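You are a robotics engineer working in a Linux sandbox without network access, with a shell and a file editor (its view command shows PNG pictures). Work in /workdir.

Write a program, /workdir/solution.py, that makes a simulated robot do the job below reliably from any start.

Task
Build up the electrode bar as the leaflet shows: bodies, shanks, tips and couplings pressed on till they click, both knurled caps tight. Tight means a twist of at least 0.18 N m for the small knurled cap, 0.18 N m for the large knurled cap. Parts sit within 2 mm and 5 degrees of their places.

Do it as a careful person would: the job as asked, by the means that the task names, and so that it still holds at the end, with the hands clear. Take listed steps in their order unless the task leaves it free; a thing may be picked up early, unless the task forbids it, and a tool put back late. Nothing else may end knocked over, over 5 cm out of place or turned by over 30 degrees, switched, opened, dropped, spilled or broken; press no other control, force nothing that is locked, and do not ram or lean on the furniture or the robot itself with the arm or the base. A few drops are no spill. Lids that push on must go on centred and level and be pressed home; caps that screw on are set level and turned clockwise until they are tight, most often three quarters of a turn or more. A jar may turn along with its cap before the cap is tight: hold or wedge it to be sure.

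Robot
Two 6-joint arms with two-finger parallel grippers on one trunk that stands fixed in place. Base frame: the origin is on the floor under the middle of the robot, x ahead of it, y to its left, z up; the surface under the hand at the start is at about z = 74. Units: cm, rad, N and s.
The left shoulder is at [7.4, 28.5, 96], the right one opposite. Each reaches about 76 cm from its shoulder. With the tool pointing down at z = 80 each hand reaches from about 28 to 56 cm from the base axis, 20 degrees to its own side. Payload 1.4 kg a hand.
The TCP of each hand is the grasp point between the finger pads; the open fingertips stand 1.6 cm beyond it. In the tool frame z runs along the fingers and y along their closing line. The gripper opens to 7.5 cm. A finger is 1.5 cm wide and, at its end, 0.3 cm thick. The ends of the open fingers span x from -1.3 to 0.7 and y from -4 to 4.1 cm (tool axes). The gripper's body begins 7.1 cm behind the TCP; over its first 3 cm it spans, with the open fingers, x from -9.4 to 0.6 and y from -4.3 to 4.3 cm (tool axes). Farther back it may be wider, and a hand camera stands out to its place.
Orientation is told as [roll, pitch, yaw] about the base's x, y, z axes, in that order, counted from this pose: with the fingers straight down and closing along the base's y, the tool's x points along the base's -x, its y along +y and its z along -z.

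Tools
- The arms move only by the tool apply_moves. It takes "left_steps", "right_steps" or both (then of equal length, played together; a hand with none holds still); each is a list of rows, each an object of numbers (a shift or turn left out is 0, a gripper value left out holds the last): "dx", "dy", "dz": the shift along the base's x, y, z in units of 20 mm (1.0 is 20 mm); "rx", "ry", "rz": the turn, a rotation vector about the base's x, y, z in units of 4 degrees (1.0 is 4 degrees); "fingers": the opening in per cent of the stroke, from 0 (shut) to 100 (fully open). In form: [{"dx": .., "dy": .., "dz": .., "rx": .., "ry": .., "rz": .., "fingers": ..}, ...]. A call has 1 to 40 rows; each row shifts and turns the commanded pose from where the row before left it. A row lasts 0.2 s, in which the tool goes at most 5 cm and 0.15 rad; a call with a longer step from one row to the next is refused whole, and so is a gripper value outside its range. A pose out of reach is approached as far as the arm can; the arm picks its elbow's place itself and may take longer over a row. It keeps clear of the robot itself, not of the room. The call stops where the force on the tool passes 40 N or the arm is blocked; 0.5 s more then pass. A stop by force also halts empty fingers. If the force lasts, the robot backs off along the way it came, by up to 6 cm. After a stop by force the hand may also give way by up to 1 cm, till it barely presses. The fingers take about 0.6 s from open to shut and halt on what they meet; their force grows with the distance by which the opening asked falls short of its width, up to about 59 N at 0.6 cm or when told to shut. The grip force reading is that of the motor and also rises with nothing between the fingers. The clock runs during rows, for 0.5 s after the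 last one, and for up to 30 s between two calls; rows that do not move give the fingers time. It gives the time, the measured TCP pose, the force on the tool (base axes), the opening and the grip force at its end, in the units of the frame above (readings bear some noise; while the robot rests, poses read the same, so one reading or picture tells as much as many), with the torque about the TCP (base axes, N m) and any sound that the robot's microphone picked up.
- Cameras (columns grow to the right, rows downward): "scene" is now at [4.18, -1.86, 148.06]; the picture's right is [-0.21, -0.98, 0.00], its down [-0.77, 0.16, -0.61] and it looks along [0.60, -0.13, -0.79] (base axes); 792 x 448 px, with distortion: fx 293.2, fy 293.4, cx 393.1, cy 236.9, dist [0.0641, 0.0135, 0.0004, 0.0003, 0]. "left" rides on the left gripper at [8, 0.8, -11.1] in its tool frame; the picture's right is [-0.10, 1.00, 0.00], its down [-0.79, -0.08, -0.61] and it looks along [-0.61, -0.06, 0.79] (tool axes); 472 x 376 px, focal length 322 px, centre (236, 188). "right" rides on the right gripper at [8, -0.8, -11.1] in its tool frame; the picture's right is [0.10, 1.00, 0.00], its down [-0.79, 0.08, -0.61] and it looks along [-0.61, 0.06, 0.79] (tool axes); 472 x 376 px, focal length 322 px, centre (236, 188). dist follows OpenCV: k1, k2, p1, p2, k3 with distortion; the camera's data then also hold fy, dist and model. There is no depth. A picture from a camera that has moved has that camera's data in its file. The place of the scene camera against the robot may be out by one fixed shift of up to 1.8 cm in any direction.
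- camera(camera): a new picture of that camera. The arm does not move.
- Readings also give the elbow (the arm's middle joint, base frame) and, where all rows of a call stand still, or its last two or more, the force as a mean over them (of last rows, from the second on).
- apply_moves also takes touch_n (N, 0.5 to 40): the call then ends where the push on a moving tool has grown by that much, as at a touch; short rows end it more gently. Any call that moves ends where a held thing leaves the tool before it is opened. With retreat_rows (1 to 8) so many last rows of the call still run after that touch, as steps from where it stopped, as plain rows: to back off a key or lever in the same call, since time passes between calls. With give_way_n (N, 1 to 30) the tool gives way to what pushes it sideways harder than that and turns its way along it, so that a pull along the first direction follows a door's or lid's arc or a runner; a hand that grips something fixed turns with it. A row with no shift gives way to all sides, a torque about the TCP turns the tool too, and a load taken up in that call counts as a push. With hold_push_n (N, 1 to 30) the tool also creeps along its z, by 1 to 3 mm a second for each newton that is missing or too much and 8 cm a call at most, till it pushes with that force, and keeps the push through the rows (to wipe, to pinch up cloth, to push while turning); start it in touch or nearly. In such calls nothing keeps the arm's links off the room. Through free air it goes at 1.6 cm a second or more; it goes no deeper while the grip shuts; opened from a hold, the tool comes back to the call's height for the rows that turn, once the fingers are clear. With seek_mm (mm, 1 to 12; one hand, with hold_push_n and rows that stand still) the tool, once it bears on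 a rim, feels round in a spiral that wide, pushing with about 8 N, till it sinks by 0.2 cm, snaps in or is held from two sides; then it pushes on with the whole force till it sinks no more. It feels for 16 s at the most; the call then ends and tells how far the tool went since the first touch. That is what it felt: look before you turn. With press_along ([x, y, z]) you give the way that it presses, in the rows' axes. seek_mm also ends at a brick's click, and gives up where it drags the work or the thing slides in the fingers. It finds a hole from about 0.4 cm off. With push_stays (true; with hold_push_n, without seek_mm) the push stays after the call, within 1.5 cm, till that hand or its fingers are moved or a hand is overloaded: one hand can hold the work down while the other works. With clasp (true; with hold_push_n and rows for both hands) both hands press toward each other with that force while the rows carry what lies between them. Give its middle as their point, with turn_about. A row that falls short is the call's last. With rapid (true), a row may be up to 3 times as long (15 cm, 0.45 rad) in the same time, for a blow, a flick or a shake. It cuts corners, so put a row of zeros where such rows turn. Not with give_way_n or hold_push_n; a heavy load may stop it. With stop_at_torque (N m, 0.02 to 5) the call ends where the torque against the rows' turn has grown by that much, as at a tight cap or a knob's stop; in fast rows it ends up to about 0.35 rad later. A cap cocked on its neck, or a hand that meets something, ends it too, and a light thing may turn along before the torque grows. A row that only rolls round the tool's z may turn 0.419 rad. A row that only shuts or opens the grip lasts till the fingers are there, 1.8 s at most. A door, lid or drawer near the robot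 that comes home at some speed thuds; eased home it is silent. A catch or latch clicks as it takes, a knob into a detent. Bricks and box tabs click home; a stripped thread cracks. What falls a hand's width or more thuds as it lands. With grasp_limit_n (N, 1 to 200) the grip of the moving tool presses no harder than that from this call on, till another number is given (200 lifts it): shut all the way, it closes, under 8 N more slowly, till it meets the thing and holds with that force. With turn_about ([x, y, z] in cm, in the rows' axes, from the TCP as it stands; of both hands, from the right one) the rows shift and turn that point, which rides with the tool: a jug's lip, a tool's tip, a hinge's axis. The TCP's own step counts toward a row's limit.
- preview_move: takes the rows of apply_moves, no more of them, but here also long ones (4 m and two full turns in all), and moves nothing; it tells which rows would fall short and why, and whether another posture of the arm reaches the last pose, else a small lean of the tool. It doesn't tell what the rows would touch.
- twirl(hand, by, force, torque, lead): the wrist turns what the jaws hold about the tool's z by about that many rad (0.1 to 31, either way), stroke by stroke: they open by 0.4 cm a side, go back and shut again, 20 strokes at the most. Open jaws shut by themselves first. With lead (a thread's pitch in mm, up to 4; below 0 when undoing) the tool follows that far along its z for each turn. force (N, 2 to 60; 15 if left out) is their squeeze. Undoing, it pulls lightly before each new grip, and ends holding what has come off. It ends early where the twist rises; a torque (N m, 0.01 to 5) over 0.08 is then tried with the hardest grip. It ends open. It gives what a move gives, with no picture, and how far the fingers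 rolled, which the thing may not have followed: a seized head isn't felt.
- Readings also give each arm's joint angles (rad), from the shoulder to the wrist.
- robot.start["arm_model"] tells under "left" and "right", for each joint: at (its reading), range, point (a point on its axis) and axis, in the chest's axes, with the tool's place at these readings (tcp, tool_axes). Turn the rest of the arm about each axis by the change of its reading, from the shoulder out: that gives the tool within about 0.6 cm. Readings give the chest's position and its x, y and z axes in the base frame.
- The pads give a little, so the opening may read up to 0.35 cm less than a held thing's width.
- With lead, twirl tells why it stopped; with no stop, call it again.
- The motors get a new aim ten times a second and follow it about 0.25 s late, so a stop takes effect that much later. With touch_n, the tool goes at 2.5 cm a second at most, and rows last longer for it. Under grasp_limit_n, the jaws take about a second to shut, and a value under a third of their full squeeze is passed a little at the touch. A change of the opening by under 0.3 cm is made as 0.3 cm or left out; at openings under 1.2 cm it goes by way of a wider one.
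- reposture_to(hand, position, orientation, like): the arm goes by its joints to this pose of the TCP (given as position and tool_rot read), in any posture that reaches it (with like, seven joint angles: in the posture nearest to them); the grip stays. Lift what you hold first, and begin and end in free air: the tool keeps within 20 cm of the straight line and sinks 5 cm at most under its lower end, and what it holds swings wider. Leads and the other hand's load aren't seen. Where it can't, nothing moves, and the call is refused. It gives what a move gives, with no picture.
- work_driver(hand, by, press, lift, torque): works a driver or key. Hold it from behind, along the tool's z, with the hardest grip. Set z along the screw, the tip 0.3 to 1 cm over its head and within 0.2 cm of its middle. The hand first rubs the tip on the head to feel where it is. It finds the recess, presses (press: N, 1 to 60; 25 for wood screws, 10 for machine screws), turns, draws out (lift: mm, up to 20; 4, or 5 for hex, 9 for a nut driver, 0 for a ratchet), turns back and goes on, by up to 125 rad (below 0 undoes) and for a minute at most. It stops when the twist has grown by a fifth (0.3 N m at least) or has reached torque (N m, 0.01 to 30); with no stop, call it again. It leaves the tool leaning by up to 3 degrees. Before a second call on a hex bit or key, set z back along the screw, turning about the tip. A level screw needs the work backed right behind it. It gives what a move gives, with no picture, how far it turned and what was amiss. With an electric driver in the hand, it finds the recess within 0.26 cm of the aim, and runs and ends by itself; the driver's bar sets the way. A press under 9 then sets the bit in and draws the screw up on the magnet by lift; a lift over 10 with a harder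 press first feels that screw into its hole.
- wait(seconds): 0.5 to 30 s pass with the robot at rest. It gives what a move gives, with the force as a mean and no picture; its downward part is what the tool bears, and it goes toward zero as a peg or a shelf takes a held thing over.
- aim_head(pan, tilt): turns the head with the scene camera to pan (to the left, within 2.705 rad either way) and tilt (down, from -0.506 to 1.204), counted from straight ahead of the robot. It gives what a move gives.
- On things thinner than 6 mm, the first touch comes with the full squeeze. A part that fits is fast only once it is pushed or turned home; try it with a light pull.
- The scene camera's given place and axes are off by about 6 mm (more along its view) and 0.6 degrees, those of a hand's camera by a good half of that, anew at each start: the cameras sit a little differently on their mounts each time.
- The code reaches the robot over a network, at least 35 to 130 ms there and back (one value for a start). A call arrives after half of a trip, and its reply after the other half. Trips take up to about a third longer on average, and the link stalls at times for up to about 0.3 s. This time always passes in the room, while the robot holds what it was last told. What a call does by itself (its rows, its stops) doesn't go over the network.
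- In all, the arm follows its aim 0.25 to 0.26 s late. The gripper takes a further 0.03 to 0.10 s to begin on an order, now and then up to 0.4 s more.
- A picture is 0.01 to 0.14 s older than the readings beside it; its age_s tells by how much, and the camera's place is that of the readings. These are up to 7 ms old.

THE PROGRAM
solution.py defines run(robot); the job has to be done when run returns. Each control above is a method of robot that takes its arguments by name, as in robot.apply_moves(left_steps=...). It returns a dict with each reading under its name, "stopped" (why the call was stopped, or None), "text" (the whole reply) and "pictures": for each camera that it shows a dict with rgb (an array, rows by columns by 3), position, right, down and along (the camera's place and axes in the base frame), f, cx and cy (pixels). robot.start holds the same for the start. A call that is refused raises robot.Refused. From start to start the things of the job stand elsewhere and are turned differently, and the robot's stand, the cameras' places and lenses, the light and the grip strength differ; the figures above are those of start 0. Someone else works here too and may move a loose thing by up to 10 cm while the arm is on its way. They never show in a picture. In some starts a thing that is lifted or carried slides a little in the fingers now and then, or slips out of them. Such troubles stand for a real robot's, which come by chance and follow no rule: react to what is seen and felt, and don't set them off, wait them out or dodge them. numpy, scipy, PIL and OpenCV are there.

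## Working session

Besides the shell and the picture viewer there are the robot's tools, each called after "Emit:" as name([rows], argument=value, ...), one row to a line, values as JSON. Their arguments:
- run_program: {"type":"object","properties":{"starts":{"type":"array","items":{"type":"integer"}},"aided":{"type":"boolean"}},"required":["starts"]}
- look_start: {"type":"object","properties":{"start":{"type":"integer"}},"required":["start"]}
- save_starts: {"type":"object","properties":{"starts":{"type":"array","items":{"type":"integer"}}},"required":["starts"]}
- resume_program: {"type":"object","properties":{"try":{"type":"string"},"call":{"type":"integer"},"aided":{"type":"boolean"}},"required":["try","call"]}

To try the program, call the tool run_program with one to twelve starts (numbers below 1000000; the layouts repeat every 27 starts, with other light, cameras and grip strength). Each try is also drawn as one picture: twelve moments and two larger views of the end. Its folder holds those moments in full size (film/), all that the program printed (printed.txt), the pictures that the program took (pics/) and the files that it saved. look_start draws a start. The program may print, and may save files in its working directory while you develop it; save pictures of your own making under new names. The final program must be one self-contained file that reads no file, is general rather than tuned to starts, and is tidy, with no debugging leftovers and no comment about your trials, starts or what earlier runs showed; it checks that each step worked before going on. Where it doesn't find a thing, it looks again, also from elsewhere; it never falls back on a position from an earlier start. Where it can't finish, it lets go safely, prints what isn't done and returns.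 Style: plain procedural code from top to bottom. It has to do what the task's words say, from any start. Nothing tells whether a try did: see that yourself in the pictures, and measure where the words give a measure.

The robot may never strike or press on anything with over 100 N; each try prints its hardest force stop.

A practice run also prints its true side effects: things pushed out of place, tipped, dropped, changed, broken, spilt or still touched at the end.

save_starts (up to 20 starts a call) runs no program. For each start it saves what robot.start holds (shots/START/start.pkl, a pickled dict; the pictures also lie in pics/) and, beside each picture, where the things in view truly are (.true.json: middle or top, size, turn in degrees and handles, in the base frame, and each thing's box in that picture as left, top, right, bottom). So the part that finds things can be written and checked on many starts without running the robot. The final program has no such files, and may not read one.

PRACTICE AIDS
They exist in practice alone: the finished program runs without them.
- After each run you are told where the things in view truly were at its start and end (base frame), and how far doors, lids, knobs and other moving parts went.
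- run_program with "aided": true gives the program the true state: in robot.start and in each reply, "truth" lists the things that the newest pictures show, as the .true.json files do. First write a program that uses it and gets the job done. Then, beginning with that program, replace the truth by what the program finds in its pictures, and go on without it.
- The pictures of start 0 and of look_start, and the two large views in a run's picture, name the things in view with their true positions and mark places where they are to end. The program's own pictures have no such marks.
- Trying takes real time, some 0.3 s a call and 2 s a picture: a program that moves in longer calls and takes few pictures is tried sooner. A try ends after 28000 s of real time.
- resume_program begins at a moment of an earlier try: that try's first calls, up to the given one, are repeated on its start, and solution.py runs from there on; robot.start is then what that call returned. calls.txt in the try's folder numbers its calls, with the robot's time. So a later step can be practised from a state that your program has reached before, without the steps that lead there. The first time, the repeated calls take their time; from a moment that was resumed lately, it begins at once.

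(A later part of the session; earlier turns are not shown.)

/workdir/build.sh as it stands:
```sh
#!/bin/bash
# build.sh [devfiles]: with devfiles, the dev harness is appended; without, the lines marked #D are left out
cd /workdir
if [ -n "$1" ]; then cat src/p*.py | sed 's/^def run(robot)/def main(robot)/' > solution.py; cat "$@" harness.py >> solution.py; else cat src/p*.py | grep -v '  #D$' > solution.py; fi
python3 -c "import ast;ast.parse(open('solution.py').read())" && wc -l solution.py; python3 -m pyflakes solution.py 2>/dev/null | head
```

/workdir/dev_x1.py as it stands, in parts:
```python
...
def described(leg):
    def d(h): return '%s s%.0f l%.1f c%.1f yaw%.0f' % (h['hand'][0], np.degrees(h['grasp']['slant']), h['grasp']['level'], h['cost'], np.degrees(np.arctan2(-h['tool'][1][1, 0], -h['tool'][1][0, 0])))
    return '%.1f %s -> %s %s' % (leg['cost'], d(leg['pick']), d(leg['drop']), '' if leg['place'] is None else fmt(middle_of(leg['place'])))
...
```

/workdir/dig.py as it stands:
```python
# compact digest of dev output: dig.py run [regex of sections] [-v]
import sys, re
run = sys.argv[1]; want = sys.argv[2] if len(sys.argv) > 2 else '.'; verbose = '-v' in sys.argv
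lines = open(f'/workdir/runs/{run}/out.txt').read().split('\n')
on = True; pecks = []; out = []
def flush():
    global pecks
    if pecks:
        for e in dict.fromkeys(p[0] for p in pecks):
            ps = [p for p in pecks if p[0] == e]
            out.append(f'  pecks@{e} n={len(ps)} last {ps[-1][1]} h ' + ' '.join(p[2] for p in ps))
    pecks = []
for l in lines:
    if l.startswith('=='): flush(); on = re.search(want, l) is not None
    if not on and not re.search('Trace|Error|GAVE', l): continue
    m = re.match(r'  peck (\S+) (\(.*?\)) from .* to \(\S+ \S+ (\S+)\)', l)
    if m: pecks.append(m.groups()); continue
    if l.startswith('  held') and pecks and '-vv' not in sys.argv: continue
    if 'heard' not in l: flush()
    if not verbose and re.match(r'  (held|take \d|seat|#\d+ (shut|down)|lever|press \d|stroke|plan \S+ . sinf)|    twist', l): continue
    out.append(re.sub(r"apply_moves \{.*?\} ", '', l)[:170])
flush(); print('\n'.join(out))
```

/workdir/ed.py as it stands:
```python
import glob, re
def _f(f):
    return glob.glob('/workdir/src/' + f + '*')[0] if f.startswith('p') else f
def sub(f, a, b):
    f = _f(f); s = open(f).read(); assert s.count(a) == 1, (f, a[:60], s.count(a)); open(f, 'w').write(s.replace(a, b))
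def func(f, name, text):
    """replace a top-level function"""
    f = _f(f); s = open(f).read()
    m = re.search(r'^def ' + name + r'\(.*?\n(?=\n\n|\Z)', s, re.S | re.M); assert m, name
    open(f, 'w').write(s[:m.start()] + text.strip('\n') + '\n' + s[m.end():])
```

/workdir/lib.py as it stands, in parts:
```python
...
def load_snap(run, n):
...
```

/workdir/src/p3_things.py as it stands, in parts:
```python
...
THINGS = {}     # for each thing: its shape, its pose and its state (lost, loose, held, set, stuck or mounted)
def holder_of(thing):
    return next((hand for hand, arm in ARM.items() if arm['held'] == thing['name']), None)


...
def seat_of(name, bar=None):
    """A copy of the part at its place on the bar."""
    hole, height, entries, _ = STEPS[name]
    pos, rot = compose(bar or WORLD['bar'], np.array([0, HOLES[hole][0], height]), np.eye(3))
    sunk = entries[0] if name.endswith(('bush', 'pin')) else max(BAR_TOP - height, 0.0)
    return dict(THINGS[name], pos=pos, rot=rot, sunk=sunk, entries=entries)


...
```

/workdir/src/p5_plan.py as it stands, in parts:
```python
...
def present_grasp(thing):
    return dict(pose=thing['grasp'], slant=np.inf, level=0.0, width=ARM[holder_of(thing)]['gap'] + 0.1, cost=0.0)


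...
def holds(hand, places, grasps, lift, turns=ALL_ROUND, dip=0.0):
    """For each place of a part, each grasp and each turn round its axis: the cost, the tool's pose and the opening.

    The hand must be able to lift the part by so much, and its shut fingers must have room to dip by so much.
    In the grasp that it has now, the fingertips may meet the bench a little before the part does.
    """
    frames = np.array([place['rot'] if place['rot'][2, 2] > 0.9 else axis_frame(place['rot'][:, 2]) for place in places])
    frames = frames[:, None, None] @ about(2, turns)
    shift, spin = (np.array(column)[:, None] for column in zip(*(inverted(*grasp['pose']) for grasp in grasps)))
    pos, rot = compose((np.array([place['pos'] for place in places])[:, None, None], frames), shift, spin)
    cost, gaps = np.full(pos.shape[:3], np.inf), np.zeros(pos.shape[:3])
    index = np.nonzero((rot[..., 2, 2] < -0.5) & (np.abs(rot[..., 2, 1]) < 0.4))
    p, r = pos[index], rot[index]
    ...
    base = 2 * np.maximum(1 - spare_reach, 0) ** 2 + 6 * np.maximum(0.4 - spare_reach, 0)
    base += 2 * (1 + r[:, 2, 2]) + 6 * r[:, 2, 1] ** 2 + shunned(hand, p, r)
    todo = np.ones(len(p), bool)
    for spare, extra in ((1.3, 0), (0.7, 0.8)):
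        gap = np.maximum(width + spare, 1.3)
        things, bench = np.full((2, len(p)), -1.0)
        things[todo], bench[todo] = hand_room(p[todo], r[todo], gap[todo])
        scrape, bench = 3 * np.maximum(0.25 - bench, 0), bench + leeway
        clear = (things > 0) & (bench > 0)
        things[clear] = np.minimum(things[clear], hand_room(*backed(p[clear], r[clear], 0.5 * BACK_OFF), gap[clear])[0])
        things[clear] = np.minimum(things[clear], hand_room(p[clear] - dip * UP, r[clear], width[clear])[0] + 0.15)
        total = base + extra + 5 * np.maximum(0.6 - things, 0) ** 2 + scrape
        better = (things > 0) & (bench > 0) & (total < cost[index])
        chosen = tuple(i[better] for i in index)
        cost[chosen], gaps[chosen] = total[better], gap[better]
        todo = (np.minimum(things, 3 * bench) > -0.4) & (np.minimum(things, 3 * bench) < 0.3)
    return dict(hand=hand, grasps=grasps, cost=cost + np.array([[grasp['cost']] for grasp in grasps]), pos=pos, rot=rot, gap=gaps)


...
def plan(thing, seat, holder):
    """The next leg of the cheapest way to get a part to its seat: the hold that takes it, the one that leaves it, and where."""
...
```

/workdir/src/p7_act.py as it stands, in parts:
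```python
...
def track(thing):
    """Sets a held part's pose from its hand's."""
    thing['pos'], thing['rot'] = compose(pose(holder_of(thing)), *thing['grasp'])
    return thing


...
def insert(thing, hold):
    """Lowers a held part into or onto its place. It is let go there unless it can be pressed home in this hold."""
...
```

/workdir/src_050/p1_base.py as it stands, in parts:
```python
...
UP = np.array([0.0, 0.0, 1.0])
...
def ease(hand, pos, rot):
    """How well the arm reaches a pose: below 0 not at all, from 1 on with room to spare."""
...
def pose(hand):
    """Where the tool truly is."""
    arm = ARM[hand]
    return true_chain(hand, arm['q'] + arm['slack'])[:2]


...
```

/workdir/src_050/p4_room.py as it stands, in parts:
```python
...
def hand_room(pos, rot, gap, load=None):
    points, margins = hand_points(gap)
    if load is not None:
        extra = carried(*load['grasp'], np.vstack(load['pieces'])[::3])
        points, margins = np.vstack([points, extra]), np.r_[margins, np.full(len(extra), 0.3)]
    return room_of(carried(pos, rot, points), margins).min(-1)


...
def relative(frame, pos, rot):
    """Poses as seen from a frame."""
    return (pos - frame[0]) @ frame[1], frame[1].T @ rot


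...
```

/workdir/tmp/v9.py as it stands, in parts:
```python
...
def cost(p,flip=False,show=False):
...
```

```bash
cd /workdir && python3 dig.py 051_start53 'second tip' -v | cut -c1-170 | head -70; python3 dig.py 051_start24 'first tip' -v | cut -c1-170 | head -50
```

```text
left 4 (0.33 0.90 0.01 -1.06 0.80 -2.77) (0.00 -0.60) (8.33 1.21 -11.4)
right 4 (-0.03 1.02 0.09 2.97 0.21 -1.22) (-0.02 -0.62) (8.20 -0.92 -11.2)
bar (53.1 -10.8 74.0) (0.00 0.00 0.07) lost []
== second tip t 1461.8
  examine (46.1 20.5 75.1) fit 0.92 seen 1.00 lead 1.00 T[0.01 0.34 0.04 t0/0] #856
  plan 1.3 r s40 l1.5 c0.5 yaw51 -> r s40 l1.5 c0.8 yaw0 
  take 1.00 1.00 (-0.04 -0.11 0.13) T[-0.04 0.24 0.17 t0/0] #860
  #863 shut 1.94 err (0.04 -0.00 0.06) 0.1deg gap 1.89
  held 0.96 (-0.10 0.01 -0.09) -0.5deg T[-0.25 0.41 0.23 t0/0] #865 
  plan 0.8 r sinf l0.0 c0.5 yaw51 -> r sinf l0.0 c0.8 yaw0 
  seat (0.06 -0.02 -0.08) (0.28 0.07)
  held 0.94 (-0.06 0.00 0.10) 1.4deg T[0.23 0.17 -0.10 t2/1] #869 
  pecks@0.98 n=2 last (0.06 -0.02) h 0.67 0.11
  in (-0.22 -0.07 0.11) F (1.20 0.40 9.00)
  left T[0.07 0.17 -0.48 t0/2]
  over (0.32 0.62 0.61 0.93 0.37 0.26) 1.00 (-0.04 -0.04 0.00) T[0.07 0.17 -0.48 t0/2] #891
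  #894 shut 1.94 err (-0.06 0.02 -0.39) 0.5deg gap 1.89
  lever 0.3 reach 48.2
  press 10 (-2.10 -0.40 8.90) (0.00 0.01 0.02) moved (-0.07 -0.02 -0.30)
  press 15 (-0.50 -0.40 12.0) (-0.01 0.06 -0.01) moved (-0.09 -0.01 -0.63)
  press 19 (-0.30 0.50 15.8) (0.00 0.05 0.00) moved (-0.08 -0.01 -0.73)
  press 23 (2.90 0.80 20.4) (-0.02 0.07 0.01) moved (-0.09 -0.01 -0.88)
  press 27 (-1.00 -0.60 22.7) (0.04 0.02 0.04) moved (-0.21 -0.04 -1.07)
  press 30 (-0.30 0.50 25.9) (-0.02 0.07 -0.06) moved (-0.23 -0.05 -1.18)
  press 33 (0.90 -0.10 28.2) (-0.01 0.07 0.01) moved (-0.31 -0.05 -1.36)
  press 36 (-0.40 -0.50 29.9) (0.02 -0.02 0.02) moved (-0.44 -0.08 -1.77)
  left T[0.07 0.17 -0.18 t0/0]
  TROUBLE the second tip didn't click 906
  over (0.41 0.53 0.86 0.39 0.32 0.28) 1.00 (0.00 -0.01 -0.01) T[0.07 0.17 -0.18 t0/0] #907
  over (0.45 0.50 0.87 0.34 0.30 0.39) 1.00 (0.05 0.01 0.01) T[0.07 0.17 -0.18 t0/0] #910
  #914 shut 1.94 err (0.07 0.10 0.02) 0.1deg gap 1.89
  lever 0.1 reach 48.2
   !! #915 t=1587.9 ['heard: snap']
  press 10 (0.20 -0.40 8.40) (-0.04 0.14 0.04) moved (-0.03 -0.03 -0.30)
  press 15 (2.60 -0.10 13.7) (-0.14 0.26 0.00) moved (-0.06 -0.06 -0.53)
  press 19 (-1.00 -0.70 16.5) (-0.08 0.18 0.01) moved (-0.09 -0.08 -0.62)
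  press 23 (0.80 0.20 20.3) (-0.18 0.24 0.06) moved (-0.10 -0.06 -0.72)
  left T[0.07 0.17 0.02 t0/0]
left 4 (-0.14 0.82 -0.01 -1.90 -0.25 2.25) (-0.02 -0.62) (7.84 0.64 -11.3)
right 4 (0.08 0.99 0.05 -1.77 0.72 0.65) (-0.01 -0.64) (7.65 -0.76 -10.6)
bar (53.0 4.00 74.0) (0.00 0.00 -0.39) lost []
== first tip t 1425.2
  examine (67.9 -3.04 75.1) fit 0.93 seen 1.00 lead 1.00 T[0.01 -0.04 0.04 t0/0] #930
  bred rate_grips left cost 11.8 reach 0.35 room 0.50 depth 0.61 width 2.3 (-66.0 52.3 23.5) (1.57 -0.51 0.22)
  bred rate_grips right cost 1.6 reach 0.55 room 0.39 depth 0.40 width 1.9 (43.3 52.2 -0.27) (1.48 0.10 0.40)
  plan 1.6 r snan l1.5 c1.6 yaw44 -> l s0 l2.2 c4.5 yaw100 
  take 1.00 0.87 (-0.12 -0.00 -0.03) T[-0.10 -0.04 0.01 t0/0] #934
  #938 shut 1.95 err (-0.07 0.08 0.14) 0.2deg gap 1.86
  held 0.85 (0.03 0.00 -0.05) -0.9deg T[-0.07 -0.09 0.05 t1/0] #940 
  plan 1.1 r sinf l0.0 c1.5 yaw44 -> r sinf l0.0 c1.1 yaw20 
  no sighting
  seat (0.00 0.00 0.00) (0.00 0.00)
  held 0.86 (-0.06 0.00 0.12) 1.4deg T[0.05 0.09 0.05 t2/1] #943 
  pecks@0.98 n=2 last (0.00 0.00) h 0.79 0.34
  in (-0.15 -0.02 0.34) F (1.60 1.10 6.20)
   !! #963 t=1484.9 ['heard: pop']
   !! #964 t=1485.8 ['heard: snap']
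  left T[0.07 0.00 -0.58 t0/2]
  over (0.61 0.63 0.54 0.90 0.34 0.32) 1.00 (-0.04 0.01 -0.01) T[0.07 0.00 -0.58 t0/2] #970
  #974 shut 1.94 err (-0.07 0.01 -0.15) 0.3deg gap 1.9
  lever 3.9 reach 49.6
  press 10 (-2.60 -0.20 8.90) (-0.02 -0.06 0.01) moved (-0.07 0.08 -0.22)
  press 15 (-1.00 -0.40 12.1) (-0.06 -0.04 0.05) moved (-0.10 0.13 -0.37)
   !! #977 t=1509.5 ['heard: snap']
  press 19 (-1.60 0.40 15.9) (-0.13 -0.28 -0.01) moved (-0.24 0.19 -0.83)
  press 23 (-1.50 0.00 19.8) (-0.11 -0.34 0.03) moved (-0.29 0.21 -0.89)
  left T[0.07 0.00 -0.08 t0/1]
```

```bash
cd /workdir && awk '/== small bush/,/== large bush/' runs/051_start25/out.txt | grep -A70 'seat (-0.09' | cut -c1-150 | paste - - | sed 's/  */ /g; s/peck 1.8//; s/held//' | cut -c1-210 | head -36
```

```text
 seat (-0.09 -0.16 -0.01) (-0.14 0.15)	  0.72 (-0.01 0.02 -0.04) 1.9deg T[0.08 -0.05 -0.04 t2/1] #265 
  (-0.09 -0.16) from (-0.04 -0.02 2.36) to (-0.14 -0.05 1.73) F (0.90 1.00 5.70)	  0.77 (-0.02 -0.00 0.03) 0.3deg T[0.13 0.12 -0.10 t0/2] #269 
  (-0.05 -0.12) from (0.02 -0.05 2.35) to (-0.01 -0.10 1.74) F (2.60 -0.70 4.40)	  0.74 (-0.01 -0.01 0.03) 0.6deg T[0.18 0.11 -0.04 t1/2] #274 
  (-0.05 0.00) from (0.00 -0.06 2.35) to (0.04 -0.05 1.64) F (-2.00 -0.40 3.70)	  0.71 (-0.02 -0.00 0.03) 0.3deg T[0.17 0.11 -0.08 t1/2] #283 
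  (-0.09 -0.40) from (-0.00 -0.05 2.33) to (-0.07 0.03 1.72) F (2.50 -1.40 4.20)	  0.71 (-0.02 -0.00 0.03) 0.2deg T[0.13 0.18 -0.07 t1/1] #291 
  (-0.17 0.04) from (-0.02 0.01 2.36) to (-0.06 0.09 1.74) F (2.30 0.50 3.00)	  0.72 (-0.02 -0.01 0.04) 0.3deg T[0.17 0.19 -0.07 t0/2] #297 
  (0.11 -0.28) from (-0.05 -0.02 2.39) to (-0.13 -0.12 1.72) F (2.20 0.10 4.90)	  0.74 (-0.01 -0.01 0.05) -0.8deg T[0.12 -0.04 -0.10 t0/2] #303 
  (0.07 0.08) from (0.05 -0.03 2.33) to (0.03 -0.03 1.67) F (-2.90 1.60 2.50)	  0.74 (-0.01 -0.01 0.05) -0.8deg T[0.20 0.20 -0.03 t1/3] #309 
  (-0.33 -0.12) from (0.06 -0.06 2.31) to (0.11 -0.25 1.71) F (-8.60 4.70 3.70)	  0.72 (-0.00 -0.02 0.04) -0.7deg T[0.10 -0.04 -0.05 t1/2] #313 
  (0.15 -0.20) from (-0.06 0.02 2.29) to (-0.17 0.11 1.73) F (2.30 -0.50 4.10)	  0.72 (-0.01 -0.01 0.05) -0.7deg T[0.15 0.06 -0.07 t1/3] #319 
  (-0.33 -0.08) from (0.03 -0.02 2.26) to (-0.06 0.01 1.75) F (0.80 -0.50 3.80)	  0.75 (-0.00 -0.02 0.04) -0.7deg T[0.17 0.13 -0.02 t1/3] #325 
  (-0.05 0.24) from (-0.06 -0.01 2.27) to (-0.25 -0.06 1.73) F (2.30 -0.60 4.80)	  0.74 (0.00 -0.02 0.03) -0.6deg T[0.12 0.10 -0.05 t0/3] #331 
  (-0.17 -0.60) from (-0.02 0.04 2.31) to (-0.06 0.03 1.73) F (3.50 -0.80 5.70)	  0.74 (-0.01 -0.02 0.05) -1.0deg T[0.18 0.12 -0.09 t1/3] #337 
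  (0.19 -0.28) from (0.00 -0.02 2.33) to (-0.11 0.04 1.73) F (-0.50 0.00 4.40)	  0.74 (-0.01 -0.01 0.05) -0.7deg T[0.22 0.08 -0.14 t1/3] #344 
  (0.03 0.28) from (0.07 0.01 2.42) to (-0.07 0.06 1.73) F (4.70 -1.00 4.50)	  0.75 (-0.00 -0.02 0.04) -0.7deg T[0.18 0.17 -0.02 t1/3] #352 
  (-0.41 -0.36) from (-0.08 -0.02 2.25) to (0.01 -0.05 1.80) F (8.60 -3.90 5.00)	  0.72 (-0.01 -0.02 0.04) -0.9deg T[0.16 0.10 -0.05 t1/3] #358 
  (0.07 -0.56) from (0.07 -0.04 2.25) to (0.02 -0.11 1.73) F (0.80 -0.40 3.40)	  0.71 (-0.02 -0.02 0.06) -0.8deg T[0.20 0.13 -0.07 t1/3] #363 
  (0.27 0.00) from (0.00 0.02 2.38) to (0.01 -0.05 1.75) F (2.50 -0.70 4.30)	  0.72 (-0.00 -0.01 0.04) -0.8deg T[0.19 0.09 0.00 t1/3] #369 
  (-0.21 -0.04) from (-0.09 -0.03 2.33) to (0.03 0.01 1.75) F (1.90 -0.60 3.90)	  0.76 (0.00 -0.01 0.04) -0.6deg T[0.23 0.14 0.01 t1/3] #378 
  (0.19 0.24) from (-0.03 0.01 2.27) to (-0.02 -0.06 1.73) F (0.40 -0.90 3.90)	  0.75 (-0.00 -0.01 0.04) -0.7deg T[0.14 0.17 -0.08 t1/3] #387 
  (0.23 -0.40) from (0.06 0.03 2.23) to (0.00 0.01 1.75) F (1.50 1.10 5.80)	  0.74 (-0.00 -0.01 0.04) -0.7deg T[0.22 0.11 -0.06 t1/3] #396 
  (-0.49 -0.24) from (-0.06 -0.02 2.30) to (-0.00 -0.07 1.75) F (1.40 0.30 4.20)	  0.72 (-0.01 -0.02 0.05) -0.7deg T[0.22 0.17 -0.05 t1/3] #402 
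  (-0.17 -0.72) from (0.02 -0.02 2.55) to (-0.04 -0.08 1.73) F (2.00 -0.90 4.80)	  0.76 (-0.00 -0.01 0.04) -0.6deg T[0.20 0.08 -0.06 t0/3] #409 
  (-0.25 0.36) from (0.02 -0.06 2.38) to (0.11 -0.13 1.74) F (8.30 -3.80 4.70)	  0.75 (0.00 -0.02 0.04) -0.7deg T[0.11 0.13 -0.09 t0/2] #415 
  (-0.53 0.08) from (-0.13 0.05 2.17) to (-0.06 0.01 1.75) F (-0.80 0.50 3.20)	  0.75 (-0.00 -0.02 0.04) -0.7deg T[0.20 0.19 -0.11 t1/3] #424 
  (-0.45 -0.64) from (0.02 0.04 2.28) to (-0.13 0.00 1.72) F (4.20 -0.50 5.70)	  0.72 (-0.01 -0.02 0.05) -0.7deg T[0.16 0.14 -0.07 t1/3] #431 
  (-0.01 -0.52) from (0.03 -0.03 2.37) to (-0.01 -0.07 1.74) F (2.30 -0.50 3.90)	  0.75 (-0.00 -0.02 0.04) -0.9deg T[0.13 0.08 -0.02 t1/3] #440 
  (0.39 -0.20) from (-0.09 -0.08 2.17) to (-0.11 -0.03 1.76) F (1.60 0.10 3.60)	  0.69 (-0.01 -0.01 0.05) -0.7deg T[0.20 0.12 -0.04 t0/2] #449 
  (0.15 0.48) from (-0.02 -0.01 2.29) to (-0.04 0.04 1.75) F (0.20 1.50 3.40)	  0.72 (-0.00 -0.01 0.04) -0.8deg T[0.13 0.19 -0.05 t1/3] #456 
  (0.39 0.20) from (-0.02 -0.08 2.49) to (-0.05 -0.09 1.75) F (2.50 -1.10 5.30)	  0.72 (0.00 -0.01 0.04) -0.8deg T[0.15 0.15 -0.12 t0/2] #465 
  (-0.25 0.48) from (-0.01 0.00 2.19) to (0.06 -0.02 1.75) F (-0.80 0.20 2.60)	  0.75 (-0.00 -0.02 0.04) -0.8deg T[0.17 0.12 -0.08 t1/3] #473 
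  0.74 (-0.00 -0.01 0.05) -0.8deg T[0.15 0.11 -0.05 t1/3] #475 	 TROUBLE the small bush doesn't go in 475
  0.70 (-0.02 -0.02 0.06) -1.1deg T[0.16 0.17 -0.06 t1/3] #477 	 plan 1.8 l sinf l0.0 c0.9 yaw-150 -> l sinf l0.0 c1.8 yaw-140 
 seat (0.01 -0.05 0.01) (-0.29 0.01)	  0.78 (0.01 0.00 -0.00) 0.2deg T[0.08 -0.00 -0.13 t0/2] #481 
  (0.01 -0.05) from (-0.00 -0.06 2.25) to (0.16 0.03 1.60) F (0.50 -0.90 4.30)	  0.78 (-0.01 -0.01 0.01) 0.0deg T[0.25 0.19 -0.08 t1/1] #486 
  (-0.07 -0.09) from (-0.03 -0.04 2.25) to (-0.00 -0.04 1.67) F (6.30 -6.60 5.30)	
```

```bash
cd /workdir && cat > tmp/pl3.py <<'E'
import sys,time; sys.path.insert(0,'/workdir')
from lib import *
for run,n in (('051_start25',197),('051_start25',219),('051_start25',262)):
    view,th=load_snap(run,n); found=th; th=THINGS[th['name']]; hand=holder_of(th)
    th['grasp']=relative(pose(hand),found['pos'],found['rot'])
    th['state']='held'; track(th)
    leg=plan(th,seat_of(th['name']),hand); print(run,described(leg))
    seat=seat_of(th['name']); seat['pos']=seat['pos']+.4*UP
    T=holds(hand,[seat],[present_grasp(th)],3.3)
    print(T['cost'][0,0])
    p,r=T['pos'][0,0],T['rot'][0,0]
    print(ease(hand,p,r),ease(hand,p+3.3*UP,r),hand_room(p,r,np.full(36,2.06))[0],sep='\n')
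E
python3 tmp/pl3.py
```

```text
051_start25 4.6 l sinf l0.0 c0.0 yaw-129 -> l sinf l0.0 c0.0 yaw-150 (39.0 -3.00 75.4)
[inf inf inf inf inf inf inf inf inf inf inf inf inf inf inf inf inf inf inf inf inf inf inf inf inf inf inf inf inf inf inf inf inf inf inf inf]
[-1.27 -1.19 -1.09 -0.98 -0.85 -0.74 -0.04  0.71  0.99  0.05 -0.91 -1.88 -2.87 -3.87 -4.87 -5.45 -4.44 -3.44 -2.45 -1.47 -0.51  0.44  0.9   0.3  -0.74 -0.8  -0.94 -1.06 -1.16 -1.24 -1.31 -1.35 -1.38
 -1.38 -1.36 -1.33]
[-1.54 -1.47 -1.38 -1.27 -1.14 -1.01 -0.86  0.45  0.99  0.05 -0.91 -1.88 -2.87 -3.87 -4.87 -5.45 -4.44 -3.44 -2.45 -1.47 -0.51  0.43  0.67 -0.16 -0.96 -1.1  -1.23 -1.34 -1.44 -1.52 -1.58 -1.62 -1.65
 -1.65 -1.63 -1.6 ]
[-0.02 -0.02 -0.02 -0.1  -0.02 -0.02 -0.02 -0.03 -0.02 -0.02 -0.02 -0.02 -0.02 -0.02 -0.12 -0.02 -0.02 -0.13 -0.02 -0.03 -0.02 -0.02 -0.02 -0.04 -0.02 -0.04 -0.02 -0.02 -0.02 -0.02 -0.02 -0.02 -0.02
 -0.02 -0.02 -0.05]
051_start25 4.6 l sinf l0.0 c0.0 yaw-150 -> l sinf l0.0 c0.0 yaw-150 (39.0 -3.00 75.4)
[inf inf inf inf inf inf inf inf inf inf inf inf inf inf inf inf inf inf inf inf inf inf inf inf inf inf inf inf inf inf inf inf inf inf inf inf]
[-1.27 -1.19 -1.1  -0.98 -0.85 -0.74 -0.06  0.7   0.99  0.05 -0.91 -1.88 -2.87 -3.87 -4.87 -5.45 -4.44 -3.44 -2.45 -1.47 -0.51  0.44  0.92  0.33 -0.74 -0.78 -0.92 -1.04 -1.15 -1.23 -1.3  -1.35 -1.37
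 -1.38 -1.36 -1.33]
[-1.54 -1.47 -1.38 -1.27 -1.14 -1.01 -0.86  0.44  0.98  0.05 -0.9  -1.88 -2.87 -3.87 -4.87 -5.45 -4.44 -3.45 -2.45 -1.47 -0.51  0.43  0.7  -0.08 -0.94 -1.08 -1.21 -1.33 -1.43 -1.51 -1.57 -1.62 -1.64
 -1.65 -1.63 -1.6 ]
[-0.02 -0.02 -0.02 -0.02 -0.12 -0.02 -0.02 -0.13 -0.02 -0.02 -0.02 -0.02 -0.02 -0.02 -0.16 -0.02 -0.02 -0.16 -0.11 -0.13 -0.12 -0.17 -0.02 -0.13 -0.02 -0.16 -0.02 -0.02 -0.12 -0.12 -0.02 -0.02 -0.02
 -0.02 -0.02 -0.13]
051_start25 1.8 l sinf l0.0 c0.0 yaw61 -> l sinf l0.0 c1.8 yaw80 
[ inf  inf  inf  inf  inf  inf  inf 2.39 1.78 5.7   inf  inf  inf  inf  inf  inf  inf  inf  inf  inf  inf 2.44 1.85 6.16  inf  inf  inf  inf  inf  inf  inf  inf  inf  inf  inf  inf]
[-1.27 -1.19 -1.1  -0.99 -0.87 -0.74 -0.17  0.64  0.98  0.05 -0.91 -1.88 -2.87 -3.86 -4.87 -5.45 -4.45 -3.45 -2.46 -1.48 -0.52  0.43  0.94  0.37 -0.74 -0.77 -0.91 -1.03 -1.13 -1.22 -1.28 -1.33 -1.36
 -1.36 -1.35 -1.32]
[-1.54 -1.47 -1.38 -1.28 -1.16 -1.03 -0.89  0.36  0.92  0.05 -0.9  -1.88 -2.86 -3.86 -4.86 -5.46 -4.45 -3.45 -2.46 -1.48 -0.52  0.42  0.71 -0.03 -0.93 -1.07 -1.2  -1.31 -1.41 -1.49 -1.56 -1.6  -1.63
 -1.63 -1.62 -1.59]
[-0.02 -0.02 -0.02 -0.02 -0.02 -0.02 -0.02 -0.02 -0.02 -0.02 -0.02  0.   -0.02 -0.02 -0.02 -0.01 -0.02 -0.02 -0.02 -0.02 -0.02 -0.02 -0.02 -0.02 -0.02 -0.02  0.   -0.02 -0.02 -0.02 -0.02 -0.02 -0.02
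 -0.02 -0.02 -0.02]
```

```bash
cd /workdir && python3 - <<'E'
from ed import *
sub('p5',"clear = (things > 0) & (bench > 0)","clear = (things > -leeway / 4) & (bench > 0)")
sub('p5',"better = (things > 0) & (bench > 0) & (total < cost[index])","better = (things > -leeway / 4) & (bench > 0) & (total < cost[index])")
sub('p5',"    In the grasp that it has now, the fingertips may meet the bench a little before the part does.","    In the grasp that it has now, it needs less room, and the fingertips may meet the bench a little before the part does.")
E
python3 tmp/pl3.py | grep 051; ./build.sh dev_x1.py
```

```text
051_start25 1.9 l sinf l0.0 c0.0 yaw-129 -> l sinf l0.0 c1.9 yaw80 
051_start25 2.1 l sinf l0.0 c0.0 yaw-150 -> l sinf l0.0 c2.1 yaw80 
051_start25 1.8 l sinf l0.0 c0.0 yaw61 -> l sinf l0.0 c1.8 yaw80 
2506 solution.py
```

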